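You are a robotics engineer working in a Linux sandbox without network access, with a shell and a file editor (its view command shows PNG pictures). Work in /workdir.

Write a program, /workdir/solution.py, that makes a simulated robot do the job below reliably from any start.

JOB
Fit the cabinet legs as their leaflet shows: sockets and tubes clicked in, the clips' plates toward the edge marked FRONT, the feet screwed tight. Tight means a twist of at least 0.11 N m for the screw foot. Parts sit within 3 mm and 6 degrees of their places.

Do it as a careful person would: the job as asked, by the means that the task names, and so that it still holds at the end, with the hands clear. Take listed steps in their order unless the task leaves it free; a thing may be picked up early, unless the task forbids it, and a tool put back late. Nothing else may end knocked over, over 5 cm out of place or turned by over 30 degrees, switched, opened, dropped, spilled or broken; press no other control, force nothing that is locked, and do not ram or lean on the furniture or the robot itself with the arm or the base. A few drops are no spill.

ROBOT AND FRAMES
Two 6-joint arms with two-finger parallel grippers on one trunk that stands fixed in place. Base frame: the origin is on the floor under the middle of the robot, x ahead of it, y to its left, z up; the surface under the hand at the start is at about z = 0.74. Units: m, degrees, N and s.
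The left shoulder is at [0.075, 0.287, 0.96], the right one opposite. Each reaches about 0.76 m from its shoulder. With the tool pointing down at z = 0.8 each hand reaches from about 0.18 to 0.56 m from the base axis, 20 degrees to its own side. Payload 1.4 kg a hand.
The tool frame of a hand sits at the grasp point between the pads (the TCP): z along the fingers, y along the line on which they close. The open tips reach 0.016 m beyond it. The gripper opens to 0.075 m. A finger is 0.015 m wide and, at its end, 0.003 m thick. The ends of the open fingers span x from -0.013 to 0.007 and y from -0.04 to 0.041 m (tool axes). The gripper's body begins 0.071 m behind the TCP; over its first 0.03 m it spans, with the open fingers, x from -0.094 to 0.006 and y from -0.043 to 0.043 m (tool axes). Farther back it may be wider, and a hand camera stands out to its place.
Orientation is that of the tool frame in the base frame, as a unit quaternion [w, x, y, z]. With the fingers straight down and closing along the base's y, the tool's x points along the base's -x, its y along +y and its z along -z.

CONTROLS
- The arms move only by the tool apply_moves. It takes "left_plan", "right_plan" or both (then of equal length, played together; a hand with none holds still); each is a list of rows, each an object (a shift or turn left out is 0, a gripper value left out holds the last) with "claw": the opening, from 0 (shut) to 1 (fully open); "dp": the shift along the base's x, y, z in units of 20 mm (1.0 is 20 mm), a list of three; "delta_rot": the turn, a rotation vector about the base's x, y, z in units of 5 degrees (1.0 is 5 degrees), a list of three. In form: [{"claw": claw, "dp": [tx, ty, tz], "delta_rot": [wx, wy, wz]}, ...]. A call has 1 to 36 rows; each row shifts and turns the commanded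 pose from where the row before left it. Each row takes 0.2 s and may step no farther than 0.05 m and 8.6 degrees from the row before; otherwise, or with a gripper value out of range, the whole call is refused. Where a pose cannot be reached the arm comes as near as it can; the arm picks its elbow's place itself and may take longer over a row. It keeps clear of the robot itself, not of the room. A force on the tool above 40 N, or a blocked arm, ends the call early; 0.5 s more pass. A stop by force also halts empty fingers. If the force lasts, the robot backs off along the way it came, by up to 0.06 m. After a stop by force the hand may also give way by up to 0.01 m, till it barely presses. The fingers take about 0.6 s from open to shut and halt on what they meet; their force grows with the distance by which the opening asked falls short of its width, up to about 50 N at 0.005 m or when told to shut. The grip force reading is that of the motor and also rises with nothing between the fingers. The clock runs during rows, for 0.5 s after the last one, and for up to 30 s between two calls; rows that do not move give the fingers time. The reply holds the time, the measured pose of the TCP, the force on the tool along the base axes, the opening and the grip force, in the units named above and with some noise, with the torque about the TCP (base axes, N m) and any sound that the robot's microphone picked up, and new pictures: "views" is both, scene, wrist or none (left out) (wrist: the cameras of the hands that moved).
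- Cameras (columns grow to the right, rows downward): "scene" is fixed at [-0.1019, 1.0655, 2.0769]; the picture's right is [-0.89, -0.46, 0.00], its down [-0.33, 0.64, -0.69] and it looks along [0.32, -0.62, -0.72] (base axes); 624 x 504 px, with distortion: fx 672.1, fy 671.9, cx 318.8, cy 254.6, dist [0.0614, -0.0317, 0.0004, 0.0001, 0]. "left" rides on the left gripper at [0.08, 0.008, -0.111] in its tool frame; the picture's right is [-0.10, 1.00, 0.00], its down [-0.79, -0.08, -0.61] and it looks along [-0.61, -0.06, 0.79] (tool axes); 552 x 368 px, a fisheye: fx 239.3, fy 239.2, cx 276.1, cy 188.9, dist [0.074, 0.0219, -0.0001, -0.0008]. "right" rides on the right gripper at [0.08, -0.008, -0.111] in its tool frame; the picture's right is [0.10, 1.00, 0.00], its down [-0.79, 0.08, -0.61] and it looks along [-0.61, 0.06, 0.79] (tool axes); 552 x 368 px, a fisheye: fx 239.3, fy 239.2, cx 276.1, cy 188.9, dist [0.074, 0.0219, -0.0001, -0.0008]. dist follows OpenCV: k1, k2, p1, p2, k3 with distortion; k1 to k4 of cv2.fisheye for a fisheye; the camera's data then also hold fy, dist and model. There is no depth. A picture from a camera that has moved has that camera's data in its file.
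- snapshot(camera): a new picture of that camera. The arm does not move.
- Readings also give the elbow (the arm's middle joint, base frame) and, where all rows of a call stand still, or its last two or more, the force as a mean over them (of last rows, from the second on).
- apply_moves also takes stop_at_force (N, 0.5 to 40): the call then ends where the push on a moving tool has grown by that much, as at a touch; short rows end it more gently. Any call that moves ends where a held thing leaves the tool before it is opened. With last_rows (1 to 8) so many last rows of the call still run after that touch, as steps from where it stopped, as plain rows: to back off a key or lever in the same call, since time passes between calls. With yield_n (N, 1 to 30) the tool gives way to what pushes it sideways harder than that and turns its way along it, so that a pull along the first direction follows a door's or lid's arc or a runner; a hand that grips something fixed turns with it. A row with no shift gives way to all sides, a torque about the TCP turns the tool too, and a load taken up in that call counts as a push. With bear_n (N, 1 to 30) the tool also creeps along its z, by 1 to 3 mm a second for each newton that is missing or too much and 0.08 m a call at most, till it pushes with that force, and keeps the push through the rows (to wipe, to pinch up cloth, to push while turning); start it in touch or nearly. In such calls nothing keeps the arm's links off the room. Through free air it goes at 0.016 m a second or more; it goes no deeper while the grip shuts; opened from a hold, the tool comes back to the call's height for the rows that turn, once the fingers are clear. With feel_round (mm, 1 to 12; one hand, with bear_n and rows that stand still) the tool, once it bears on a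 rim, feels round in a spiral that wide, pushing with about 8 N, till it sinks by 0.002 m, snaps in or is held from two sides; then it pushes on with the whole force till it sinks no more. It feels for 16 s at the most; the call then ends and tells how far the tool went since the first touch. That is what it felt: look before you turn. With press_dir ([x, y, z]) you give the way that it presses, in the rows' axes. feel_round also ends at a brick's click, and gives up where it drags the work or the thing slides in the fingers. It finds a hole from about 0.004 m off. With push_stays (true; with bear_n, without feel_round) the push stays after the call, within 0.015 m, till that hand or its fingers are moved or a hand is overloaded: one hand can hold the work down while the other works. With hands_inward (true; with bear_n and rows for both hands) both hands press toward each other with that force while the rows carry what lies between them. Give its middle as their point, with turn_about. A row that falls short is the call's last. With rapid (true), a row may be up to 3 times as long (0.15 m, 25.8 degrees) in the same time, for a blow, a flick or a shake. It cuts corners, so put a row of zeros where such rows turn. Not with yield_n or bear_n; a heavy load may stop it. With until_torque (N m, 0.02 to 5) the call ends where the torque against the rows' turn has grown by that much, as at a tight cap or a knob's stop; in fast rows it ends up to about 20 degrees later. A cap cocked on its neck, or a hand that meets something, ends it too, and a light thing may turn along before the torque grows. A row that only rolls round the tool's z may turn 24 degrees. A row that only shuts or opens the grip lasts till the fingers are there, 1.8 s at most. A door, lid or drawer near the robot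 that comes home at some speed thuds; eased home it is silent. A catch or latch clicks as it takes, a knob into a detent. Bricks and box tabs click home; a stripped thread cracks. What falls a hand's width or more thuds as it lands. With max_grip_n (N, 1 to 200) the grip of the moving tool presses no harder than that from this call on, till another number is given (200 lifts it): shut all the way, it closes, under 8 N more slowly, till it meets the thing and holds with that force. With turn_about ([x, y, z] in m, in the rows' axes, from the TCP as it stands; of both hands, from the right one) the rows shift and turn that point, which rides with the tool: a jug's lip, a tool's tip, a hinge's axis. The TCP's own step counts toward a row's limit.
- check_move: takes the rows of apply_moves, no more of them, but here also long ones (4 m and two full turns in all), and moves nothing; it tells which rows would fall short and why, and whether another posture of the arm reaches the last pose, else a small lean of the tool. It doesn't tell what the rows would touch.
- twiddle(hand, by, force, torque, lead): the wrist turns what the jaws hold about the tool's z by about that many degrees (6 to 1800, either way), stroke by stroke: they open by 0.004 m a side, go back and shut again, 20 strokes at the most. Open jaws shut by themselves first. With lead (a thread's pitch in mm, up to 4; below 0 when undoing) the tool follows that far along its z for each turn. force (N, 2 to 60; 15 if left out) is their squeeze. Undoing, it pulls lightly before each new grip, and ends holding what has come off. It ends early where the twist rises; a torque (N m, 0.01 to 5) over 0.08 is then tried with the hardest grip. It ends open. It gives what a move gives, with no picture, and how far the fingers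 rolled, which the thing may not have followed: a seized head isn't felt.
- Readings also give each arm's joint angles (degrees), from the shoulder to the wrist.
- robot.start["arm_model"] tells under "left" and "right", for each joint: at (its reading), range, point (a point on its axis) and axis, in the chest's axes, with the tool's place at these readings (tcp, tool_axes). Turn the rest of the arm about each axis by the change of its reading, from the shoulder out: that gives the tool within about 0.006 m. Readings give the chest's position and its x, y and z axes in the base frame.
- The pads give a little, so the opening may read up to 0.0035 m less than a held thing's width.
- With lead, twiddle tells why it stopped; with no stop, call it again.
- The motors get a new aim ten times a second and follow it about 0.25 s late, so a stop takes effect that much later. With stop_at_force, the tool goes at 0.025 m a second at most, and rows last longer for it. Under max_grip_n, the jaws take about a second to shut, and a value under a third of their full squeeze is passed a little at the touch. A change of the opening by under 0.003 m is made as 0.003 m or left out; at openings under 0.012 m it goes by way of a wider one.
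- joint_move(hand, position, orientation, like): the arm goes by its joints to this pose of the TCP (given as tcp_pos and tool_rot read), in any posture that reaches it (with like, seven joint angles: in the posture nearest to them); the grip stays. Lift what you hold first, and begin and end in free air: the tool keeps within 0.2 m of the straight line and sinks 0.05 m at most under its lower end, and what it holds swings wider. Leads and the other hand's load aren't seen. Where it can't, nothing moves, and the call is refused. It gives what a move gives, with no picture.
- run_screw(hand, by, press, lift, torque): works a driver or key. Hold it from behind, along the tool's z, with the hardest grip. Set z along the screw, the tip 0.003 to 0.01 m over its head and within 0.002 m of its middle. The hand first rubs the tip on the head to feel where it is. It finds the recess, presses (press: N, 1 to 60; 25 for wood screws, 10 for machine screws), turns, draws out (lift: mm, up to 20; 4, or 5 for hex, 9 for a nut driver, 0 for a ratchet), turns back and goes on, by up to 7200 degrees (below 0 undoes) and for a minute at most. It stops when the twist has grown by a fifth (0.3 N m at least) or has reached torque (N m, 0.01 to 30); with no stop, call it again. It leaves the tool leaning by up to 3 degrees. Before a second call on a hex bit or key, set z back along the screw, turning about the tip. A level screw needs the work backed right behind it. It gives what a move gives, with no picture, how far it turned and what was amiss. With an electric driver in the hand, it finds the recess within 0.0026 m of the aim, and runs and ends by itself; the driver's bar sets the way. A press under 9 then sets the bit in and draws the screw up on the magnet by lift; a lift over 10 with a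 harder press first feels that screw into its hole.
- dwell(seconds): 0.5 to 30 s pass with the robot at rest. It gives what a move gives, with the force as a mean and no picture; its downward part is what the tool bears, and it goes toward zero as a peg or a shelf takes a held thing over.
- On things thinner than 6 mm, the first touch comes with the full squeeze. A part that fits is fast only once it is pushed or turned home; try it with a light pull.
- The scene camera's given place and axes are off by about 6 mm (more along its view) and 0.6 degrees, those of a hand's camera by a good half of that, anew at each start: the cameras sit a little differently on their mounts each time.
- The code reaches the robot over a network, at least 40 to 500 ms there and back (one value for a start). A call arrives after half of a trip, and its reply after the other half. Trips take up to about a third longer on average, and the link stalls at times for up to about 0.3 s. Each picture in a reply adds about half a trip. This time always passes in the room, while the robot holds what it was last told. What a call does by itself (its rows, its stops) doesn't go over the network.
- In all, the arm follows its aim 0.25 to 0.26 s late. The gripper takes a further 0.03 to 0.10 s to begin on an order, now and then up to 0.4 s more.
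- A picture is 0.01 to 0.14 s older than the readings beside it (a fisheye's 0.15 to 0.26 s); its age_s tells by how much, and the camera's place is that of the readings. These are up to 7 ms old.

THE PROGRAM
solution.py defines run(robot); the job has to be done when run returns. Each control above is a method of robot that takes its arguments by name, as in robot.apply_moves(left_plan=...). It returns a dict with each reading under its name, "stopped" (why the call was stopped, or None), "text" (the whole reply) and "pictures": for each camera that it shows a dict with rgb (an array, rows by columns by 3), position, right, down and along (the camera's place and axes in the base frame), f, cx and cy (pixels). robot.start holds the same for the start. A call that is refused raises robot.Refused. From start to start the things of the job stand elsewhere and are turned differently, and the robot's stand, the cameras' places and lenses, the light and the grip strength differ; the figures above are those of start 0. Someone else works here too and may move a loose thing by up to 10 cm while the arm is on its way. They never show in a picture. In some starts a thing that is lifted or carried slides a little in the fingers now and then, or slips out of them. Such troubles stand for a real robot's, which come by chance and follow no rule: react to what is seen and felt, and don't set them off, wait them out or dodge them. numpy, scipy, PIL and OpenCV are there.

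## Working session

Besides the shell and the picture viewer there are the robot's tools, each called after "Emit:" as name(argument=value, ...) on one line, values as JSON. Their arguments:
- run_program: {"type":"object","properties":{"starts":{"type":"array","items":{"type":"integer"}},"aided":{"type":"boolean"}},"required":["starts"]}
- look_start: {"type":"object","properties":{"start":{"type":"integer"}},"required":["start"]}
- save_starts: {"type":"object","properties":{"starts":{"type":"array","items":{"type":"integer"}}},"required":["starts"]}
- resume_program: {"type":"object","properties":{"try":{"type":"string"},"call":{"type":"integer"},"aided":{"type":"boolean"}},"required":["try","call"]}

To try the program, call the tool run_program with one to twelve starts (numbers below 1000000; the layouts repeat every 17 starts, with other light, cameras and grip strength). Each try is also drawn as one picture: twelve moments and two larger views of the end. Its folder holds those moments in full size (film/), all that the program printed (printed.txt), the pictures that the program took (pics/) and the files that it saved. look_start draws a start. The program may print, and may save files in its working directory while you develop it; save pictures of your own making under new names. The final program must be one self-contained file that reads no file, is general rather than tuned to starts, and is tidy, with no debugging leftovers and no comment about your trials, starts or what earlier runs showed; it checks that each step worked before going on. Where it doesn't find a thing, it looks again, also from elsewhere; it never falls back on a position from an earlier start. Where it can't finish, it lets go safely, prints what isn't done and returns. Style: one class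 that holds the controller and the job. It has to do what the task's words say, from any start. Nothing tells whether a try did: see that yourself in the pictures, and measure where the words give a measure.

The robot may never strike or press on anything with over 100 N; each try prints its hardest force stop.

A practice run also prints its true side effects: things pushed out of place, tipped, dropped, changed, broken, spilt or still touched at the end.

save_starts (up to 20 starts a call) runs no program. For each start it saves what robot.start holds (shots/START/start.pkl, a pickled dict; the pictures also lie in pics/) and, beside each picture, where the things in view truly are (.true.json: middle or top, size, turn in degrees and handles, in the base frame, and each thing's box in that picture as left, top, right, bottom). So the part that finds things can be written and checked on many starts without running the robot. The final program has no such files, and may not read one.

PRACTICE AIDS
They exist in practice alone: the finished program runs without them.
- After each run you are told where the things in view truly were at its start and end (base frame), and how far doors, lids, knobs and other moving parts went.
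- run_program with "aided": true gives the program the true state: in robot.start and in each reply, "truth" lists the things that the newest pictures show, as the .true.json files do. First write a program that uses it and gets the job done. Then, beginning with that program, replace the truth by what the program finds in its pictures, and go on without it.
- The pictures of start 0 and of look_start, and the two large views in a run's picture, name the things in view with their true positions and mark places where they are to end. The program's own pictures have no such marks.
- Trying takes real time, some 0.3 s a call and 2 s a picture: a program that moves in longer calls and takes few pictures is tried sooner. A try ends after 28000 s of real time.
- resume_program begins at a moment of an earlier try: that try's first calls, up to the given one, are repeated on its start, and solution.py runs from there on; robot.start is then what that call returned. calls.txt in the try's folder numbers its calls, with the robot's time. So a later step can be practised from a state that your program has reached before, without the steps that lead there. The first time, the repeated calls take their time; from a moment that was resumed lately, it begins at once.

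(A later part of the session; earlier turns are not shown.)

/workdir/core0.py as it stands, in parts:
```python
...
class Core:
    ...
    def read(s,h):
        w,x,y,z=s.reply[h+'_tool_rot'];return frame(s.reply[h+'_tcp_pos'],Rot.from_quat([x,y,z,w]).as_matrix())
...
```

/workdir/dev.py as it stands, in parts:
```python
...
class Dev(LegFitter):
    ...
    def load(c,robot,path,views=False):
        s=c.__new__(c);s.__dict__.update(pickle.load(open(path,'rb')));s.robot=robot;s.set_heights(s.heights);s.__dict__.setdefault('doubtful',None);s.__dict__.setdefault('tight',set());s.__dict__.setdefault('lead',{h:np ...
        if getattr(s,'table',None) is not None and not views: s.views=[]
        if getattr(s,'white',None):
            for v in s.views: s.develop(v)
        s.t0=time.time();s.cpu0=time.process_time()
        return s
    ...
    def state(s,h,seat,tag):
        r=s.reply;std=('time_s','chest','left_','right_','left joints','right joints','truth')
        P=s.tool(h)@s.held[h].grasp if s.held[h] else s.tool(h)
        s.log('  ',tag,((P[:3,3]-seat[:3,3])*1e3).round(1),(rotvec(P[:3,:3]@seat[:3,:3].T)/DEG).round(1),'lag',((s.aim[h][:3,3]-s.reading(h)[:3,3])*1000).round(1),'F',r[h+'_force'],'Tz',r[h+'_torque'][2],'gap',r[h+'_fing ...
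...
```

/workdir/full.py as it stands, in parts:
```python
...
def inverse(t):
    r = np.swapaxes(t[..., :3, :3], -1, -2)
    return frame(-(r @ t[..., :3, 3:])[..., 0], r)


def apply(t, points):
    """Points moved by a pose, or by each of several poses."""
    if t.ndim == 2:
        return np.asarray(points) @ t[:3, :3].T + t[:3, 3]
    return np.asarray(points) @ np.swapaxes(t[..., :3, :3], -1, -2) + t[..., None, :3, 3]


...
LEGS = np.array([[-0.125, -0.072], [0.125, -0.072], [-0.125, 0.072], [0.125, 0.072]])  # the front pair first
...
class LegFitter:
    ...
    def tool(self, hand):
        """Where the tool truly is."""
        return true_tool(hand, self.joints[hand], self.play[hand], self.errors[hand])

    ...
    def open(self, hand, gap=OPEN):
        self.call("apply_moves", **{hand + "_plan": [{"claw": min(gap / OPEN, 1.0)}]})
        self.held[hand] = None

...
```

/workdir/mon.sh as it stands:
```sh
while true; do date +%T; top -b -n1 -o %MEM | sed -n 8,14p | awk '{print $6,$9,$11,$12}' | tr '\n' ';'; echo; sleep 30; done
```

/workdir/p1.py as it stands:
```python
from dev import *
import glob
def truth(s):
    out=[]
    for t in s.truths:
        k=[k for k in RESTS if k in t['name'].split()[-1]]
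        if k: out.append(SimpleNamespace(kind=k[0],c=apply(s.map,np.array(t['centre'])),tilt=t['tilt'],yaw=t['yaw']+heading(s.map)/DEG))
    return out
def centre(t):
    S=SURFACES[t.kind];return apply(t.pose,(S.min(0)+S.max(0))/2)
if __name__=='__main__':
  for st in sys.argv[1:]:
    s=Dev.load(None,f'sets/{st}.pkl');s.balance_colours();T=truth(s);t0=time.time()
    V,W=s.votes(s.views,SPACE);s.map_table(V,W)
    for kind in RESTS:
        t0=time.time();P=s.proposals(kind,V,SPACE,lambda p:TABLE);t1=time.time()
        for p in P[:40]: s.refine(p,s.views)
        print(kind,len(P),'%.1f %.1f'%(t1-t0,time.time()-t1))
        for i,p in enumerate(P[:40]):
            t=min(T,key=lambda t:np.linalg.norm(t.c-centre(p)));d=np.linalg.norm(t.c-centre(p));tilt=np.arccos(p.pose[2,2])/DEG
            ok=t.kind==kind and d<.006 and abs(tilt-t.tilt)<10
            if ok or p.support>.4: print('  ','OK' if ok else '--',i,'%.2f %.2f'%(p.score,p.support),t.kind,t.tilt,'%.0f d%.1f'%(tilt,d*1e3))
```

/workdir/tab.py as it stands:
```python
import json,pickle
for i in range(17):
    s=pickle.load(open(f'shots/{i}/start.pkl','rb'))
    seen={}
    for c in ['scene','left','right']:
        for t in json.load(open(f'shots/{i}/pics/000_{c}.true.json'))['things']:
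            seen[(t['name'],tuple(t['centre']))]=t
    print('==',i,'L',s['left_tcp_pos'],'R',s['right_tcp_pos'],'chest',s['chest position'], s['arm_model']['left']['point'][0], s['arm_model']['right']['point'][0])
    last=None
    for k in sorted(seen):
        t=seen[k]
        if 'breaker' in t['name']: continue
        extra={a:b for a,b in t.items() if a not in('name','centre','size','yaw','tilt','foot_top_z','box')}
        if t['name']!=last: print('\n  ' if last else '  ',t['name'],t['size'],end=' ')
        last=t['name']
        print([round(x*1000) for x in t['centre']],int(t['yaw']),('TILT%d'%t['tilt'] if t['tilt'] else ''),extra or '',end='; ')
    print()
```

```bash
cd /workdir && cat build.py; cat drv_full.py; cat dev.py; cat rep.py; cat seg.py; cat hist.py; cat ed.py; cat rv.py
```

```text
import glob,re,sys
def build(final):
    out=''
    for f in ['geo','shape','model','colour']:
        try: s=open(f'/workdir/src/{f}.py').read()
        except FileNotFoundError: continue
        out+=re.sub(r'^from src\.\w+ import \*\n','',s)
    for i,f in enumerate(sorted(glob.glob('/workdir/src/c[0-9]*.py'))):
        s=re.sub(r'^from src\.\w+ import \*\n','',open(f).read())
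        out+=s if i==0 else s.split('class LegFitter:\n',1)[1]
    if final: out=''.join(l for l in out.splitlines(True) if not l.rstrip().endswith('# DBG'))
    return out
open('/workdir/full.py','w').write(build(False))
if 'final' in sys.argv: open('/workdir/solution.py','w').write(build(True))
import sys,os;sys.path.insert(0,'/workdir')
from dev import *
def run(robot):
    s=Dev(robot)
    try: s.run()
    finally: s.save()
import sys,pickle,time;sys.path.insert(0,'/workdir')
from full import *
import full,traceback
np.set_printoptions(precision=4,suppress=True,linewidth=200)
class Dev(LegFitter):
    def __init__(s,robot):
        s.calls=0;s.now=robot.start.get('truth');s.truth0=s.now;s.t0=time.time();s.cpu0=time.process_time();LegFitter.__init__(s,robot)
    def log(s,*a):
        print('#%d %.0fs'%(s.calls,s.reply.get('time_s',0)),*a,file=open('dbg.txt','a') if s.robot is not None else sys.stdout)
    def called(s,name,r):
        s.calls+=1
        if 'truth' in r: s.now=r['truth']
    def looked(s,v):
        v.truth=s.now;v.call=s.calls
        s.__dict__.setdefault('record',[]).append(SimpleNamespace(call=s.calls,hand=v.hand,tool=v.tool,truth=s.now,q=v.q,play=v.play,gap=v.gap))
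    def follow(s,h,commands,**o):
        a=(s.calls,h,s.joints[h].copy(),backward(h,s.aim[h]),backward(h,np.array(commands)),s.lead[h].copy())
        r=LegFitter.follow(s,h,commands,**o)
        s.__dict__.setdefault('moves',[]).append(a+(s.joints[h].copy(),r,[f.name for f in traceback.extract_stack()[-5:-1]]))
        return r
    def show(s,h,tag=''):
        r=s.reply;std=('time_s','chest','left_','right_','left joints','right joints','truth')
        T=s.tool(h);e=s.reading(h)
        s.log(tag,h,(T[:3,3]*1000).round(1),'lag',((s.aim[h][:3,3]-e[:3,3])*1000).round(1),'F',r[h+'_force'],'T',r[h+'_torque'],'gap',r[h+'_finger_gap'],r[h+'_gripper_force'],[l[:150] for l in r['text'].split('\n') if not l.startswith(std)])
    def save(s,name='state'):
        d={k:v for k,v in s.__dict__.items() if k not in('robot','field')};keep=[]
        for v in s.views: keep.append({k:v.__dict__.pop(k) for k in list(v.__dict__) if k in('blind','edges','masks')})
        pickle.dump(d,open(name+'.pkl','wb'))
        for v,k in zip(s.views,keep): v.__dict__.update(k)
        s.log('saved',name,'cpu %.0f real %.0f'%(time.process_time()-s.cpu0,time.time()-s.t0))
    @classmethod
    def load(c,robot,path,views=False):
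        s=c.__new__(c);s.__dict__.update(pickle.load(open(path,'rb')));s.robot=robot;s.set_heights(s.heights);s.__dict__.setdefault('doubtful',None);s.__dict__.setdefault('tight',set());s.__dict__.setdefault('lead',{h:np.zeros(6) for h in HANDS})
        if getattr(s,'table',None) is not None and not views: s.views=[]
        if getattr(s,'white',None):
            for v in s.views: s.develop(v)
        s.t0=time.time();s.cpu0=time.process_time()
        return s
    def overlay(s,v,things,half=50,k=3,others=(),pegs=False,at=None):
        P=[project(v.lens,apply(inverse(v.pose),s.contour(v,t,list(things)+list(others),pg)[0])) for t in things for pg in((False,True) if pegs and t.kind=='socket' else (False,))]
        uv=np.vstack(P);c=project(v.lens,apply(inverse(v.pose),apply(things[0].pose,SURFACES[things[0].kind].mean(0)) if at is None else at)).round()
        im=cv2.getRectSubPix(v.rgb,(2*half+1,2*half+1),(float(c[0]),float(c[1])));im=(255*(im/255.)**.6).astype(np.uint8)
        im=cv2.resize(im,None,fx=k,fy=k,interpolation=cv2.INTER_CUBIC)[...,::-1].copy()
        for x,y in (uv-c+half+.5)*k-.5: cv2.circle(im,(int(round(x)),int(round(y))),1,(0,255,255),-1)
        return im
    def brief(s):
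        x,sd=s.fitted_by;k=np.array([1e3,1e3,1e3,1/DEG,1/DEG,1/DEG,1])
        return ' '.join('%.1f'%a for a in x*k)+' | '+' '.join('%.1f'%a for a in sd*k)
    def keep(s,v,things,**k):
        import os
        if s.robot is None: return
        os.makedirs('o',exist_ok=True);s.kept=getattr(s,'kept',0)+1
        cv2.imwrite('o/%03d_%d.png'%(s.calls,s.kept),s.overlay(v,things,**k))
    def state(s,h,seat,tag):
        r=s.reply;std=('time_s','chest','left_','right_','left joints','right joints','truth')
        P=s.tool(h)@s.held[h].grasp if s.held[h] else s.tool(h)
        s.log('  ',tag,((P[:3,3]-seat[:3,3])*1e3).round(1),(rotvec(P[:3,:3]@seat[:3,:3].T)/DEG).round(1),'lag',((s.aim[h][:3,3]-s.reading(h)[:3,3])*1000).round(1),'F',r[h+'_force'],'Tz',r[h+'_torque'][2],'gap',r[h+'_finger_gap'],[l[:130] for l in r['text'].split('\n') if not l.startswith(std)] or '')
    def change(s,a,b):
        return ' '.join('%.1f'%x for x in np.r_[(b-a)[:3,3]*1e3,rotvec(b[:3,:3]@a[:3,:3].T)/DEG])
import sys,glob,re
for d in sorted(glob.glob('/workdir/runs/%s*'%sys.argv[1])):
    try: L=open(d+'/dbg.txt').read().splitlines()
    except FileNotFoundError: continue
    out=[];
    for l in L:
        w=l.split();c=w[0]
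        if w[2]=='plan': out.append(('\n  ' if not out or w[3] not in ''.join(out) else ' ')+('%s%s'%(w[3],w[4]) if not out or w[3] not in ''.join(out) else w[4])+(w[5][0]+w[7] if len(w)>7 else 'NONE'))
        elif 'MISFIT' in l: out.append('.')
        elif 'snap' in l and 'push' in l: out.append('s'+w[3])
        elif 'TURN' in l: out.append('T' if l.endswith('None') else '!')
        elif w[2]=='search': out.append('(search%s)'%c if sum('search' in o for o in out)<6 else 'S')
        else:
            for k in('LOST','PICK FAILED','UNSEEN LOAD','PANEL UNSEEN','RESEAT','no route','gone'):
                if k in l: out.append('(%s%s)'%(k,c))
            if 'STOP' in l and 'torque' not in l and 'twist' not in l: out.append('(STOP%s)'%c)
            if w[2] in('END','saved'): out.append('\n  '+l)
    print(d.split('/')[-1],''.join(out))
import sys,glob,re
d=glob.glob('/workdir/runs/%s*start%s'%(sys.argv[1],sys.argv[2]))[0]
for l in open(d+'/dbg.txt'):
    m=re.match(r'#(\d+) \d+s (.*)',l)
    if m and int(sys.argv[3])<=int(m[1])<=int(sys.argv[4]) and (len(sys.argv)>5 or not re.match('panel|local',m[2])): print('#'+m[1],re.sub(r' +',' ',m[2])[:int(sys.argv[5]) if len(sys.argv)>5 else 250])
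import sys,pickle
sys.path.insert(0,'/workdir')
from dev import *
d=pickle.load(open(sys.argv[1]+'/state.pkl','rb'));last=None
for v in d.get('record') or d['views']:
    c=sorted((tuple(t['centre']),t['tilt']) for t in v.truth or [] if sys.argv[2] in t['name'])
    if c and c!=last and (len(sys.argv)<4 or int(sys.argv[3])<=v.call<=int(sys.argv[4])): print(v.call,v.hand,v.tool[:3,3].round(3),c);last=c
def sub(f,a,b,n=1):
    f='/workdir/'+f;s=open(f).read(); assert s.count(a)>=1,(f,a); assert n==0 or s.count(a)==1,(f,a,s.count(a)); open(f,'w').write(s.replace(a,b))
def between(f,a,b,new):
    f='/workdir/'+f;s=open(f).read(); i=s.index(a); j=s.index(b,i+1) if b else len(s); open(f,'w').write(s[:i]+new+s[j:])
import sys,glob,json;sys.path.insert(0,'/workdir')
from dev import *
import mont
def load(run,start):
    d=glob.glob('/workdir/runs/%s*start%s'%(run,start))[0]
    s=Dev.load(None,d+'/state.pkl');s.dir=d
    s.pics=sorted([f for f in glob.glob(d+'/pics/*.png') if not f.split('/')[-1].startswith('000')],key=lambda f:int(f.split('/')[-1].split('_')[0]))
    s.rec=[r for r in s.record if r.call>0]
    assert len(s.pics)==len(s.rec),(len(s.pics),len(s.rec))
    return s
def view(s,call):
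    i=[r.call for r in s.rec].index(call);r=s.rec[i]
    v=SimpleNamespace(hand=r.hand,rgb=cv2.imread(s.pics[i])[...,::-1].copy(),lens=s.lens[r.hand],q=r.q,play=r.play,gap=r.gap,seen=None,truth=r.truth,call=call)
    s.place_view(v);s.develop(v);return v
def full(s,v,things,k=1.5):
    im=cv2.resize((255*(v.rgb/255.)**.7).astype(np.uint8),None,fx=k,fy=k,interpolation=cv2.INTER_CUBIC)[...,::-1].copy()
    for t in things:
        for x,y in (project(v.lens,apply(inverse(v.pose),s.contour(v,t,list(things))[0]))+.5)*k-.5: cv2.circle(im,(int(round(x)),int(round(y))),1,(0,255,255),-1)
    cv2.putText(im,str(v.call),(3,14),0,.5,(0,255,255),1)
    return im
if __name__=='__main__':
    s=load(*sys.argv[1:3]);mont.mont([full(s,view(s,int(c)),s.things(),1.2) for c in sys.argv[3:]],'/workdir/pics/m.png',2)
```

```bash
cd /workdir && pkill -f mon.sh; python3 rep.py 028; ls runs | tail -12; python3 seg.py 028 57 0 2000 | grep -n -A14 "plan clip" | head -70
```

```text
028_start56 
  socket3r30..s12 2l30.s12 1r30........s6 0r30.....s12
  tube3l-0 3r10.s18 2l50 2l10.s18 1l50 1r10.s6 0r-60 0r10.s12
  clip1r-0.. 0l-0..
  foot3r10.TTTTTT!! 2r10.TTTTTTTTT!! 1r10.TTTTTT!! 0r10.TTTTTT!!
  #864 1726s END {'socket': [], 'tube': [], 'clip': [], 'foot': []}
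  #864 1726s saved state cpu 152 real 1897
028_start57 
  socket3r30.s12 2l30..s12 1r30.s12 0l30..s12
  tube3r30(PICK FAILED#209)(search#224) 3r30.s6 2l10.s12 1l30..s12 0l60(gone#325)(search#337) 0l90 0l50 0r10.s18
  clip1l-0 1r10... 0l-0.(STOP#467)(search#485)
  foot3r10.TTTTTT!! 2r30(STOP#600)(LOST#600)(search#614) 2r30.TTTTT!!!! 1r10.TTTTTT!! 0r60 0r10..........(search#925)(search#942)SSSSSSSSSSSSSSSSSSSSSSSSSSSSS
  #1446 3815s END {'socket': [], 'tube': [], 'clip': [], 'foot': [0]}
  #1446 3815s saved state cpu 256 real 3204
028_start58 
  socket2l30.s12 3r30.s12 0r30........s12 1l40.(STOP#236)s34
  tube2l20.s18 3r30.s12 0l10.s18 1l-50 1r10.s18
  clip0l10.. 1r10...
  foot2r30(search#437) 2r30.TTTTTTTTTTTTTTT!! 3r10..TTTTTTTTT!! 0r-10.TTTTTT!! 1r40 1r10.TTTTTT!!
  #945 2273s END {'socket': [], 'tube': [], 'clip': [], 'foot': []}
  #945 2273s saved state cpu 148 real 2384
028_start59 (search#99)
  socket2l30................ 2l30.s12 3r30.s12 0r30..s12 1r30...s12
  tube2r10.s12 3r10.s12 0l10..s18 1l-0 1r10.s12
  clip0l10.. 1l-0(gone#513)(search#525) 1NONE 1NONE 1NONE 1NONE 1NONE 1NONE
  #526 1060s END {'socket': [], 'tube': [], 'clip': [1], 'foot': [2, 3, 0, 1]}
  #526 1060s saved state cpu 163 real 1183
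028_start60 
  socket2r30....(PANEL UNSEEN#142)(search#166) 2r30..s18 3r50(search#209) 3r50.s24 0l30...s12 1l50..(STOP#312)s29
  tube2r30.s12 3l-20 3r20.s18 0l10.s12 1l30 1r10.s18
  clip0l10... 1r10..
  foot2r30(PANEL UNSEEN#544)(search#563) 2r30 2r30 2r30 2r30 2r30.(PANEL UNSEEN#645)(search#657)(PANEL UNSEEN#670)(search#682)(PANEL UNSEEN#685)(search#697)(PANEL UNSEEN#700)S(PANEL UNSEEN#727)S(PANEL UNSEEN#742)S(PANEL UNSEEN#757)S(PANEL UNSEEN#772)S(PANEL UNSEEN#787)S(PANEL UNSEEN#810)STTTTTTTTTTTTTTTTTTTT!! 3r20.TTTTTTTTTTTT!! 0l10..TTTTTTT!! 1r20S 1r20S 1r20S 1r20S 1r20S 1r20(gone#1322)S 1r20(gone#1337)S 1r20(PANEL UNSEEN#1361)S 1r10.TTTTTT!!
  #1497 3104s END {'socket': [], 'tube': [], 'clip': [], 'foot': []}
  #1497 3104s saved state cpu 252 real 2940
028_start61 (search#97)
  socket2r30.s12 3r30..s18 0l30................ 0r30...s12 1r30.....s12
  tube2r10.s24 3r10.s18 0l10.s24 1l30 1r10.s12
  clip0l10.. 1r10..
  foot2r10.TTTTTT!!! 3r10.TTTTTT!! 0r10.TTTTTT!! 1r30.TTTTTT!!
  #1081 2278s END {'socket': [], 'tube': [], 'clip': [], 'foot': []}
  #1081 2278s saved state cpu 148 real 2483
025_start53
025_start54
025_start55
026_start51
027_start51
028_start56
028_start57
028_start58
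028_start59
028_start60
028_start61
029_start60
136:#392 plan clip 1 left 2.0 -0
137-#396 pick left clip [0.2541 0.1892 0.7402] 0.61 0.8 0.3 -0.4 0.0 0.1 0.2
138-#398 lowered [ 0.6 -0.2 -0.5]
139-#401 load 0.59 -0.0 -0.1 -0.5 -0.0 0.1 1.0
140-#403 load 0.41 -0.3 -0.1 -1.0 0.8 0.1 -0.4
141-#405  put [ 0.8 -1.3 0.9] [-0.6 0.1 0.1] lag [-1.2 -0.6 -5.1] F [-0.7, 0.5, 2.7] Tz -0.05 gap 0.0408 
142:#407 plan clip 1 right 0.0 10
143-#411 pick right clip [ 0.402 -0.0268 0.7577] 0.59 -0.2 -2.2 -0.3 0.0 0.0 -0.2
144-#415 lowered [-0.6 -0.2 -0.4]
145-#418 load 0.46 -0.7 1.0 -0.3 -0.3 -0.3 -0.5
146-#420 load 0.59 -0.3 -0.4 0.5 0.0 0.1 0.3
147-#427  start [-1.2 -0.4 62.7] [-0.1 0.3 0.1] lag [-0.5 -0.7 1. ] F [-4.7, -1.7, -0.5] Tz 0.01 gap 0.0396 
148-#428  offered [-1.9 -0.1 58.1] [-0.1 0.3 0.1] lag [ 2.6 0.2 -7.2] F [0.6, -1.7, 21.6] Tz 0.04 gap 0.0396 
149-#429 load 0.66 -0.1 0.0 0.1 -0.1 0.2 -0.0
150-#429  MISFIT clip [-1.1 -1.2 60.1] [-1.6 -1.5] -0.1
151-#435  start [ 1.4 1.2 63.4] [-0.1 0.1 0. ] lag [0.4 2.2 0.3] F [4.3, 1.4, -0.2] Tz 0.01 gap 0.0396 
152-#436  offered [-0.3 1.6 54.7] [ 0.2 0.1 -0.1] lag [ 2.2 1.1 -3.2] F [-0.2, -0.4, 10.6] Tz 0.04 gap 0.0396 
153-#437 load 0.66 0.0 0.0 -0.1 -0.1 0.1 0.1
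154-#437  MISFIT clip [ 0.2 1. 55.7] [-3.5 -1. ] -0.2
155-#438  push 6 [-0.4 -0.4 -0.2] [ 0.1 -0.2 -81.5] lag [-2.7 0.7 -4.4] F [0.1, -0.4, 15.3] Tz -0.03 gap 0.0396 
156-#439  push 12 [-1.5 -0.2 -2. ] [ -0.3 -0.1 -81.4] lag [-7.8 -2.2 -4.6] F [1.2, 0.0, 18.9] Tz 0.01 gap 0.0396 
--
161:#445 plan clip 0 left 0.3 -0
162-#449 pick left clip [0.2142 0.2949 0.7398] 0.77 0.6 -0.7 -0.5 -0.0 0.0 0.3
163-#452 lowered [ 0.8 -0. -0. ]
164-#455 load 0.66 0.4 -0.3 -0.9 0.3 -0.4 -0.6
165-#457 load 0.47 0.2 0.1 -0.6 0.8 0.6 -0.4
166-#464  start [-2.4 0.5 62.3] [-0.1 0.3 -0.1] lag [-0.8 -0.8 2.7] F [4.3, -4.9, 0.4] Tz -0.02 gap 0.0408 
167-#465  offered [-4.1 2.1 58.1] [0.4 0.8 0.1] lag [ 5.3 -1.9 -6.9] F [-3.2, 3.2, 12.5] Tz -0.13 gap 0.0408 
168-#466 load 0.6 -0.0 0.1 0.1 -0.0 -0.1 -0.1
169-#466  MISFIT clip [-3.7 3.1 58.6] [-4.8 3.6] 0.1
170-#467 STOP left [293.7 67.4 858.2] lag [0. 0. 0.] F [0.2, 1.4, 14.8] T [0.09, 0.12, 0.01] gap 0.0403 49.4 ['stops so far: 1, the hardest at 46 N', 'stopped in row 9 (left hand): the force on the tool passed its limit at 46 N (the readings are from after th
171-#467  push 6 [-5.8 0.9 48.9] [ -0.7 1.6 -81.3] lag [0. 0. 0.] F [0.2, 1.4, 14.8] Tz 0.01 gap 0.0403 ['stops so far: 1, the hardest at 46 N', 'stopped in row 9 (left hand): the force on the tool passed its limit at 46 N (the readings are from after the sto
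172-#468 load 0.34 0.7 -0.6 1.3 -1.0 -3.1 -10.0
173-#472 INSPECT clip 0 0.19 0.0 0.0 0.0 0.0 0.0 0.0
174-#485 search 0.17 6 {'socket': 0, 'tube': 0, 'foot': 0, 'clip': 0, 'block': 0}
175-#485 plan foot 3 right 0.1 10
```

```bash
cd /workdir && cat > mis.py <<'EOF'
import sys,glob,re,numpy as np
R={}
for d in sorted(glob.glob('/workdir/runs/%s*'%sys.argv[1])):
    try: L=open(d+'/dbg.txt').read().splitlines()
    except FileNotFoundError: continue
    for i,l in enumerate(L):
        if 'MISFIT' in l and any('offered' in x for x in L[i-5:i]):
            k=l.split('MISFIT')[1].split()[0];v=[np.array(x.split(),float) for x in re.findall(r'\[([^\]]*)\]',l)]
            o=[x for x in L[i-5:i] if 'offered' in x][-1];ov=np.array(re.findall(r'\[([^\]]*)\]',o)[0].split(),float)
            st=[x for x in L[i-7:i] if ' start ' in x];sv=np.array(re.findall(r'\[([^\]]*)\]',st[-1])[0].split(),float) if st else ov*0
            nxt=L[i+1].split()[2]
            R.setdefault(k,[]).append((v[0][2],np.hypot(*v[0][:2]),ov[2],np.hypot(*(ov-sv)[:2]),nxt!='start'))
for k,r in R.items():
    print(k);r=sorted(r)
    for e in(True,False): print('  in ' if e else '  out',' '.join('%.1f/%.1f/%.1f'%a[:3] for a in r if a[4]==e))
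    print('  drift',np.percentile([a[3] for a in r],[25,50,75,95]).round(1))
EOF
python3 mis.py 028; ls sets; cat p2.py; cat fake.py | head -60
```

```text
socket
  in  2.6/1.4/2.4 2.6/1.8/1.9 2.9/1.1/2.0 3.5/2.7/3.0 3.6/1.2/2.6 3.6/1.4/3.3 3.6/2.8/3.3 3.7/1.6/3.7 3.9/1.5/3.6 4.0/0.4/3.9 4.0/2.6/2.8 4.1/0.6/4.7 4.1/2.8/4.5 4.7/0.5/4.4 4.8/2.2/3.9 4.8/2.4/3.6 5.1/1.8/3.9 5.3/1.6/4.3 5.3/3.2/4.8 5.4/0.9/4.5 5.5/0.6/5.2 6.6/1.6/5.3 6.8/2.6/7.2 7.0/2.1/5.5 8.2/2.0/6.4 8.3/2.1/6.7 8.4/3.5/7.1 8.5/3.1/7.6
  out 7.2/2.1/6.0 7.3/2.0/6.3 7.9/1.6/6.4 8.0/1.1/6.5 8.0/2.0/5.6 8.0/2.7/6.1 8.0/3.4/7.5 8.1/1.2/7.1 8.1/1.4/6.5 8.2/0.6/5.9 8.2/0.7/4.7 8.2/1.4/6.9 8.2/2.0/5.5 8.2/2.3/5.8 8.2/2.5/6.4 8.2/2.7/6.7 8.2/4.5/7.0 8.3/0.7/6.1 8.3/1.1/6.8 8.3/1.8/7.8 8.3/1.8/5.9 8.3/2.5/6.7 8.3/2.6/6.4 8.3/4.1/7.2 8.4/0.2/7.3 8.4/0.4/4.8 8.4/0.9/6.5 8.4/1.1/6.6 8.4/1.2/6.0 8.4/1.4/7.3 8.4/1.8/6.9 8.4/2.0/7.2 8.4/2.1/6.2 8.4/2.7/6.3 8.5/0.2/6.8 8.5/0.6/6.6 8.5/0.8/5.5 8.5/1.4/6.2 8.5/1.6/5.9 8.5/1.6/7.1 8.5/1.8/6.7 8.5/2.0/6.2 8.5/2.1/6.0 8.5/2.3/7.0 8.5/2.5/7.0 8.5/2.6/5.9 8.5/2.7/7.1 8.5/3.4/5.9 8.5/3.4/7.5 8.6/2.0/6.8 8.6/3.4/6.6 8.7/0.4/7.4 8.7/1.2/6.6 8.7/1.3/7.4 8.7/1.8/6.8 8.7/2.5/7.2 8.7/2.8/8.2 8.7/3.0/6.7 8.8/0.3/5.6 8.8/0.8/6.3 8.8/1.8/5.3 8.9/2.2/5.2 9.0/0.9/6.7 9.0/1.3/6.1 9.0/2.4/5.5 9.1/1.8/7.2 10.2/7.3/11.0
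  drift [1.  1.5 2.1 4.5]
tube
  in  13.5/0.1/14.4 14.5/1.3/14.9 14.7/0.9/15.7 14.8/0.3/15.4 15.2/0.4/15.4 15.5/1.2/15.6 15.5/1.3/16.6 15.7/0.5/15.7 15.8/0.3/14.9 16.1/0.8/14.1 16.2/0.7/15.8 16.3/0.9/15.6 16.3/2.2/15.6 16.6/0.4/16.3 16.8/1.1/16.6 17.2/1.1/15.8 17.6/1.0/18.1 17.7/0.8/16.3 17.7/1.4/16.0 17.9/1.6/16.7 18.5/0.8/18.1 18.9/0.5/18.2 19.2/2.1/18.4 20.5/2.4/18.9
  out 22.1/2.0/20.6 23.8/3.5/21.1
  drift [0.9 1.2 1.6 2.4]
clip
  in  54.4/0.6/53.9 55.2/0.1/55.4 55.3/0.5/55.2 55.3/1.3/54.7 55.7/0.5/55.9 55.7/1.0/54.7 55.8/0.5/55.2 55.9/0.7/55.2 56.4/0.4/55.5 56.8/0.9/55.7 58.6/4.8/58.1
  out 59.6/0.2/58.9 60.1/1.6/58.1 60.1/3.8/57.4
  drift [0.5 0.9 1.2 2. ]
foot
  in  10.7/1.1/11.1 10.9/1.6/10.9 11.0/1.0/10.9 11.1/0.9/11.1 11.2/0.9/11.6 11.2/1.1/11.2 11.3/0.4/10.0 11.5/0.2/11.3 11.6/1.3/13.1 11.6/13.0/11.4 11.7/0.3/12.2 11.9/0.5/11.6 12.1/0.4/12.1 12.1/1.1/11.5 12.3/0.4/11.7 12.3/1.0/11.2 12.3/1.4/13.4 12.4/0.1/12.2 12.8/0.1/13.6 13.0/0.7/15.2 20.3/8.3/18.1
  out 19.0/2.9/16.8 19.1/19.5/16.2 19.2/2.0/16.9 19.4/15.3/17.5 19.5/17.4/16.4 19.7/13.6/17.9 19.8/3.5/16.6 20.2/10.2/18.0 20.4/12.8/18.4 20.6/15.6/18.0
  drift [0.9 1.2 2.1 6.1]
34.pkl
35.pkl
36.pkl
37.pkl
38.pkl
39.pkl
40.pkl
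41.pkl
43.pkl
44.pkl
45.pkl
49.pkl
f34.pkl
f35.pkl
f36.pkl
f37.pkl
f38.pkl
f39.pkl
f40.pkl
f41.pkl
f43.pkl
f44.pkl
f45.pkl
f49.pkl
from p1 import *
for st in sys.argv[1:]:
    s=Dev.load(None,f'sets/{st}.pkl');s.balance_colours();T=truth(s);t0=time.time()
    V,W=s.votes(s.views);s.map_table(V,W);s.find_things(s.views,V);s.map_heights(V,W)
    out=[]
    for p in s.loose:
        t=min(T,key=lambda t:np.linalg.norm(t.c-centre(p)));d=np.linalg.norm(t.c-centre(p));tilt=np.arccos(p.pose[2,2])/DEG
        ok=t.kind==p.kind and d<.007 and abs(tilt-t.tilt)<8
        if ok and t.tilt>30: ok=abs(wrap((heading(p.pose@turn(-tilt*DEG))/DEG-t.yaw)*DEG))<9 
        out.append(p.kind[0]+'%02.0f'%(p.support*100)+('' if ok else '(BAD %s %.0f/%.0f d%.0f)'%(t.kind,tilt,t.tilt,d*1e3)))
    print(st,len(s.loose),len(T),'%.0fs'%(time.time()-t0),*out);s.robot=None
    s.log=lambda *a:None;del s.log;s.save(f'sets/f{st}')
from dev import *
for i in range(17):
    st=pickle.load(open(f'shots/{i}/start.pkl','rb'))
    class R: start=st
    s=Dev(R());s.robot=None
    print(i,[(v.hand[0],(g[:2,3]*1000).round().tolist(),round(heading(g)/DEG),s.sight_holes(v,g)) for v in s.views for g in s.label_guesses(v)])
```

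```bash
cd /workdir && grep -h -i "someone\|moved by" runs/*/printed.txt runs/*/calls.txt 2>/dev/null | head; ls runs/028_start59; cat > dis.py <<'EOF'
import sys,glob,pickle
from dev import *
for d in sorted(glob.glob('runs/02[4-8]*/state.pkl')):
    s=pickle.load(open(d,'rb'));rec=s.get('record') or s['views'];seen={};out=[]
    for v in rec:
        for t in v.truth or []:
            c=np.array(t['centre']);n=t['name']
            key=(n,tuple(c.round(2)))
            L=seen.setdefault(n,[])
            if not any(np.linalg.norm(c-o)<.012 for o in L):
                L.append(c)
                if v.call>70 and c[2]<.79 and all(np.linalg.norm(c[:2]-r.tool[:2,3])>.02 for r in [v]) and 'panel' not in n and 'leaf' not in n:
                    P=s['panel'];loc=apply(inverse(P),c)
                    if min(np.linalg.norm(loc[:2]-LEGS,axis=1))>.03: out.append('#%d %s %s t%d'%(v.call,n[:12],c.round(3).tolist(),t['tilt']))
    print(d,out[:14])
EOF
python3 dis.py 2>&1 | cut -c1-700
```

```text
calls.txt
dbg.txt
film
film.png
o
pics
printed.txt
solution.py
state.pkl
Traceback (most recent call last):
  File "/workdir/dis.py", line 2, in <module>
    from dev import *
  File "/workdir/dev.py", line 2, in <module>
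    from full import *
  File "/workdir/full.py", line 11, in <module>
    from scipy import ndimage
  File "/workdir/dis.py", line 7, in <module>
    c=np.array(t['centre']);n=t['name']
      ^^
NameError: name 'np' is not defined
```

```bash
cd /workdir && python3 - <<'EOF'
import json,glob
for t in json.load(open('shots/8/pics/000_scene.true.json')) if glob.glob('shots/8/pics/000_scene.true.json') else []:
    print(str(t)[:230])
EOF
ls shots/8/pics; python3 tab.py | cut -c1-260 | head -40
```

```text
time_s
things
000_left.json
000_left.png
000_left.true.json
000_right.json
000_right.png
000_right.true.json
000_scene.json
000_scene.png
000_scene.true.json
== 0 L [0.2575, 0.0898, 1.0017] R [0.2626, -0.4573, 1.0173] chest [-0.0001, 0.0001, 0.96] [0.06, 0.3, -0.0409] [0.06, -0.3, -0.0409]
   cabinet floor panel [0.34, 0.238, 0.018] [422, -1, 749] -101  ; 
   leg socket [0.058, 0.058, 0.038] [521, -259, 759] 128  ; [568, 247, 759] -81  ; [580, 339, 759] -115  ; [634, -274, 759] -96  ; 
   leg tube [0.032, 0.032, 0.085] [368, 341, 782] -71  ; [373, 271, 782] -88  ; [445, 237, 782] -73  ; [454, 308, 782] -85  ; 
   plinth clip [0.042, 0.057, 0.022] [277, 241, 751] -96  ; [289, 318, 751] 157  ; 
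   screw foot [0.048, 0.048, 0.038] [278, -299, 759] -65  ; [418, -415, 759] 55  ; [537, -353, 759] 65  ; [549, -438, 759] -87  ; 
== 1 L [0.3251, 0.085, 0.9594] R [0.2911, -0.164, 1.0241] chest [-0.0001, 0.0001, 0.9599] [0.06, 0.3, -0.0409] [0.06, -0.3, -0.0409]
   cabinet floor panel [0.34, 0.238, 0.018] [417, -89, 749] -87  ; 
   leg socket [0.058, 0.058, 0.038] [527, -341, 759] -64  ; [530, -432, 759] -87  ; [544, 226, 759] -81  ; [548, 137, 759] -78  ; 
   leg tube [0.032, 0.032, 0.085] [361, 210, 756] -124 TILT90 ; [378, 139, 782] -76  ; [458, 151, 756] 69 TILT90 ; [458, 224, 782] -116  ; 
   plinth clip [0.042, 0.057, 0.022] [274, 149, 751] -97  ; [295, 212, 751] -85  ; 
   screw foot [0.048, 0.048, 0.038] [277, -442, 759] -87  ; [287, -324, 759] 110  ; [514, -521, 759] -59  ; [639, -388, 759] -161  ; 
   thick pine block [0.12, 0.12, 0.027] [395, -380, 753] -90  ; 
== 2 L [0.2738, 0.0211, 0.9595] R [0.2972, -0.2605, 0.9588] chest [-0.0001, -0.0001, 0.9601] [0.06, 0.3, -0.0409] [0.06, -0.3, -0.0409]
   cabinet floor panel [0.34, 0.238, 0.018] [329, -97, 749] -97  ; 
   leg socket [0.058, 0.058, 0.038] [480, -345, 759] -74  ; [483, 230, 759] -112  ; [515, 68, 759] -87  ; [526, -509, 759] 123  ; 
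   leg tube [0.032, 0.032, 0.085] [313, 133, 782] -85  ; [325, 225, 782] -90  ; [388, 132, 782] -72  ; [400, 235, 756] 159 TILT90 ; 
   plinth clip [0.042, 0.057, 0.022] [224, 127, 751] -93  ; [240, 226, 751] 179  ; 
   screw foot [0.048, 0.048, 0.038] [203, -440, 759] -152  ; [262, -400, 757] 17 TILT59 ; [371, -528, 759] 133  ; [524, -250, 759] -79  ; 
   thick pine block [0.12, 0.12, 0.027] [345, -380, 753] -90  ; 
== 3 L [0.315, 0.1087, 0.9605] R [0.3156, -0.1096, 0.9946] chest [-0.0, 0.0001, 0.9601] [0.06, 0.3, -0.0409] [0.06, -0.3, -0.0409]
   cabinet floor panel [0.34, 0.238, 0.018] [439, -5, 749] 96  ; 
   leg socket [0.058, 0.058, 0.038] [528, -339, 759] -80  ; [545, 330, 759] -48  ; [578, -254, 759] -75  ; [585, 233, 759] -91  ; 
   leg tube [0.032, 0.032, 0.085] [369, 340, 782] -87  ; [376, 233, 782] -73  ; [432, 327, 782] -75  ; [447, 234, 756] 138 TILT90 ; 
   plinth clip [0.042, 0.057, 0.022] [260, 343, 751] -76  ; [273, 259, 751] -118  ; 
   screw foot [0.048, 0.048, 0.038] [329, -343, 760] 49 TILT6 ; [392, -420, 759] 3  ; [420, -231, 766] -77  ; [642, -386, 759] 179  ; 
   thick pine block [0.12, 0.12, 0.027] [390, -279, 753] -77  ; 
== 4 L [0.2727, 0.0204, 0.9608] R [0.3183, -0.3011, 0.9846] chest [-0.0, -0.0001, 0.96] [0.06, 0.3, -0.0409] [0.06, -0.3, -0.0409]
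   cabinet floor panel [0.34, 0.238, 0.018] [423, -157, 749] 90  ; 
   leg socket [0.058, 0.058, 0.038] [476, -388, 759] -82  ; [502, 191, 759] -58  ; [516, 79, 759] 157  ; [517, -491, 759] -70  ; 
   leg tube [0.032, 0.032, 0.085] [316, 198, 782] -98  ; [325, 58, 782] -106  ; [389, 181, 782] -96  ; [393, 104, 756] 151 TILT90 ; 
   plinth clip [0.042, 0.057, 0.022] [220, 31, 751] -91  ; [247, 178, 751] -69  ; 
   screw foot [0.048, 0.048, 0.038] [223, -310, 759] 146  ; [228, -517, 759] -95  ; [234, -400, 759] -167  ; [388, -496, 757] 173 TILT59 ; 
   thick pine block [0.12, 0.12, 0.027] [350, -415, 753] -87  ; 
== 5 L [0.2739, 0.0154, 0.9594] R [0.2775, -0.2836, 1.0043] chest [-0.0, 0.0001, 0.96] [0.06, 0.3, -0.0409] [0.06, -0.3, -0.0409]
   cabinet floor panel [0.34, 0.238, 0.018] [364, -150, 749] -90  ; 
   leg socket [0.058, 0.058, 0.038] [488, 67, 759] -87  ; [507, -532, 759] -51  ; [563, -437, 759] 89  ; [585, 153, 759] -133  ; 
   leg tube [0.032, 0.032, 0.085] [321, 96, 756] -131 TILT90 ; [328, 170, 782] -91  ; [399, 183, 756] -113 TILT90 ; [412, 74, 756] 53 TILT90 ; 
   plinth clip [0.042, 0.057, 0.022] [213, 158, 751] -88  ; [221, 79, 751] -73  ; 
   screw foot [0.048, 0.048, 0.038] [234, -477, 759] 97  ; [243, -362, 759] -5  ; [305, -550, 759] -92  ; [399, -567, 759] -38  ; 
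```

```bash
cd /workdir && mv dis.py moved.py && rm -f __pycache__/dis.* && python3 moved.py 2>&1 | cut -c1-600; cat p1.py; python3 - <<'EOF'
import json,glob
d=json.load(open('/workdir/shots/8/pics/000_scene.true.json'))
for t in d['things']: print(str(t)[:200])
EOF
```

```text
runs/024_start34/state.pkl ['#86 plinth clip [0.289, 0.318, 0.751] t0', '#86 plinth clip [0.277, 0.241, 0.751] t0', '#86 leg socket [0.58, 0.339, 0.759] t0', '#86 leg tube [0.445, 0.237, 0.782] t0', '#86 screw foot [0.278, -0.299, 0.759] t0', '#86 leg socket [0.634, -0.274, 0.759] t0', '#86 leg tube [0.454, 0.308, 0.782] t0', '#86 screw foot [0.537, -0.353, 0.759] t0', '#86 leg socket [0.568, 0.247, 0.759] t0', '#86 leg tube [0.373, 0.271, 0.782] t0', '#86 screw foot [0.549, -0.438, 0.759] t0', '#86 leg socket [0.521, -0.259, 0.759] t0', '#86 leg tube [0.368, 0.341, 0.782] t0', '#86 screw foot
runs/025_start51/state.pkl []
runs/025_start54/state.pkl ['#339 leg tube [0.383, 0.006, 0.774] t90']
runs/026_start51/state.pkl ['#543 screw foot [0.278, -0.299, 0.759] t0', '#543 screw foot [0.537, -0.353, 0.759] t0', '#543 screw foot [0.549, -0.438, 0.759] t0']
runs/027_start51/state.pkl ['#543 screw foot [0.278, -0.299, 0.759] t0', '#543 screw foot [0.537, -0.353, 0.759] t0', '#543 screw foot [0.549, -0.438, 0.759] t0']
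runs/028_start56/state.pkl ['#85 green lever  [0.49, -0.64, 0.778] t0', '#307 leg tube [0.398, 0.183, 0.789] t90']
runs/028_start57/state.pkl ['#77 yellow lever [0.31, -0.605, 0.778] t0', '#325 leg tube [0.387, 0.201, 0.756] t90', '#356 leg tube [0.426, -0.032, 0.774] t90', '#913 screw foot [0.205, -0.246, 0.017] t59']
runs/028_start58/state.pkl ['#71 green lever  [0.54, -0.59, 0.778] t0', '#73 yellow lever [0.36, -0.655, 0.778] t0', '#425 screw foot [0.517, -0.523, 0.757] t59']
runs/028_start59/state.pkl ['#75 green lever  [0.49, -0.64, 0.778] t0', '#85 blue lever b [0.47, -0.705, 0.778] t0', '#256 leg socket [0.304, -0.089, 0.777] t0', '#513 plinth clip [0.195, 0.003, 0.751] t0']
runs/028_start60/state.pkl ['#80 yellow lever [0.41, -0.705, 0.778] t0', '#102 leg socket [0.555, -0.046, 0.775] t1', '#156 leg socket [0.431, -0.124, 0.777] t0', '#197 green lever  [0.59, -0.64, 0.778] t0', '#217 leg socket [0.669, -0.469, 0.789] t0', '#223 leg socket [0.535, -0.297, 0.775] t4', '#286 leg socket [0.635, 0.082, 0.788] t1', '#297 leg socket [0.395, -0.288, 0.778] t3', '#477 plinth clip [0.335, 0.201, 0.786] t0', '#553 screw foot [0.503, -0.21, 0.777] t0', '#580 screw foot [0.395, -0.179, 0.777] t0', '#596 screw foot [0.549, -0.134, 0.777] t0', '#611 screw foot [0.468, -0.102, 0
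runs/028_start61/state.pkl ['#122 green lever  [0.54, -0.69, 0.778] t0', '#327 leg socket [0.367, -0.127, 0.777] t0', '#519 yellow lever [0.36, -0.755, 0.778] t0']
from dev import *
import glob
def truth(s):
    out=[]
    for t in s.truths:
        k=[k for k in RESTS if k in t['name'].split()[-1]]
        if k: out.append(SimpleNamespace(kind=k[0],c=apply(s.map,np.array(t['centre'])),tilt=t['tilt'],yaw=t['yaw']+heading(s.map)/DEG))
    return out
def centre(t):
    S=SURFACES[t.kind];return apply(t.pose,(S.min(0)+S.max(0))/2)
if __name__=='__main__':
  for st in sys.argv[1:]:
    s=Dev.load(None,f'sets/{st}.pkl');s.balance_colours();T=truth(s);t0=time.time()
    V,W=s.votes(s.views,SPACE);s.map_table(V,W)
    for kind in RESTS:
        t0=time.time();P=s.proposals(kind,V,SPACE,lambda p:TABLE);t1=time.time()
        for p in P[:40]: s.refine(p,s.views)
        print(kind,len(P),'%.1f %.1f'%(t1-t0,time.time()-t1))
        for i,p in enumerate(P[:40]):
            t=min(T,key=lambda t:np.linalg.norm(t.c-centre(p)));d=np.linalg.norm(t.c-centre(p));tilt=np.arccos(p.pose[2,2])/DEG
            ok=t.kind==kind and d<.006 and abs(tilt-t.tilt)<10
            if ok or p.support>.4: print('  ','OK' if ok else '--',i,'%.2f %.2f'%(p.score,p.support),t.kind,t.tilt,'%.0f d%.1f'%(tilt,d*1e3))
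{'name': 'cabinet floor panel', 'centre': [0.364, -0.15, 0.749], 'size': [0.34, 0.238, 0.018], 'yaw': -90.0, 'tilt': 0, 'foot_top_z': [0.74, 0.758], 'box': [261, 202, 400, 345]}
{'name': 'plinth clip', 'centre': [0.231, 0.191, 0.751], 'size': [0.042, 0.057, 0.022], 'yaw': -26.0, 'tilt': 0, 'foot_top_z': [0.74, 0.762], 'box': [178, 257, 205, 285]}
{'name': 'plinth clip', 'centre': [0.219, 0.082, 0.751], 'size': [0.042, 0.057, 0.022], 'yaw': 86.0, 'tilt': 0, 'foot_top_z': [0.74, 0.762], 'box': [219, 277, 246, 307]}
{'name': 'leg socket', 'centre': [0.59, 0.181, 0.759], 'size': [0.058, 0.058, 0.038], 'yaw': -108.0, 'tilt': 0, 'foot_top_z': [0.74, 0.778], 'box': [253, 125, 278, 149]}
{'name': 'leg tube', 'centre': [0.4, 0.059, 0.782], 'size': [0.032, 0.032, 0.085], 'yaw': -54.0, 'tilt': 0, 'foot_top_z': [0.74, 0.825], 'box': [266, 209, 283, 234]}
{'name': 'screw foot', 'centre': [0.474, -0.52, 0.759], 'size': [0.048, 0.048, 0.038], 'yaw': -97.0, 'tilt': 0, 'foot_top_z': [0.74, 0.778], 'box': [522, 289, 547, 313]}
{'name': 'leg socket', 'centre': [0.611, -0.453, 0.759], 'size': [0.058, 0.058, 0.038], 'yaw': 121.0, 'tilt': 0, 'foot_top_z': [0.74, 0.778], 'box': [510, 224, 537, 249]}
{'name': 'leg tube', 'centre': [0.407, 0.13, 0.782], 'size': [0.032, 0.032, 0.085], 'yaw': -82.0, 'tilt': 0, 'foot_top_z': [0.74, 0.825], 'box': [239, 193, 256, 220]}
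{'name': 'screw foot', 'centre': [0.206, -0.53, 0.759], 'size': [0.048, 0.048, 0.038], 'yaw': 26.0, 'tilt': 0, 'foot_top_z': [0.74, 0.778], 'box': [483, 408, 508, 432]}
{'name': 'leg socket', 'centre': [0.477, 0.112, 0.759], 'size': [0.058, 0.058, 0.038], 'yaw': -70.0, 'tilt': 0, 'foot_top_z': [0.74, 0.778], 'box': [258, 177, 283, 201]}
{'name': 'leg tube', 'centre': [0.29, 0.058, 0.782], 'size': [0.032, 0.032, 0.085], 'yaw': -84.0, 'tilt': 0, 'foot_top_z': [0.74, 0.825], 'box': [244, 253, 262, 277]}
{'name': 'screw foot', 'centre': [0.202, -0.245, 0.759], 'size': [0.048, 0.048, 0.038], 'yaw': 19.0, 'tilt': 0, 'foot_top_z': [0.74, 0.778], 'box': [353, 351, 369, 373]}
{'name': 'leg socket', 'centre': [0.532, -0.36, 0.759], 'size': [0.058, 0.058, 0.038], 'yaw': -86.0, 'tilt': 0, 'foot_top_z': [0.74, 0.778], 'box': [458, 238, 484, 263]}
{'name': 'leg tube', 'centre': [0.31, 0.165, 0.782], 'size': [0.032, 0.032, 0.085], 'yaw': -65.0, 'tilt': 0, 'foot_top_z': [0.74, 0.825], 'box': [203, 226, 223, 251]}
{'name': 'screw foot', 'centre': [0.288, -0.558, 0.759], 'size': [0.048, 0.048, 0.038], 'yaw': 59.0, 'tilt': 0, 'foot_top_z': [0.74, 0.778], 'box': [509, 376, 535, 401]}
{'name': 'thick pine block', 'centre': [0.345, -0.43, 0.753], 'size': [0.12, 0.12, 0.027], 'yaw': -90.0, 'tilt': 0, 'foot_top_z': [0.74, 0.767], 'box': [433, 301, 509, 378]}
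```

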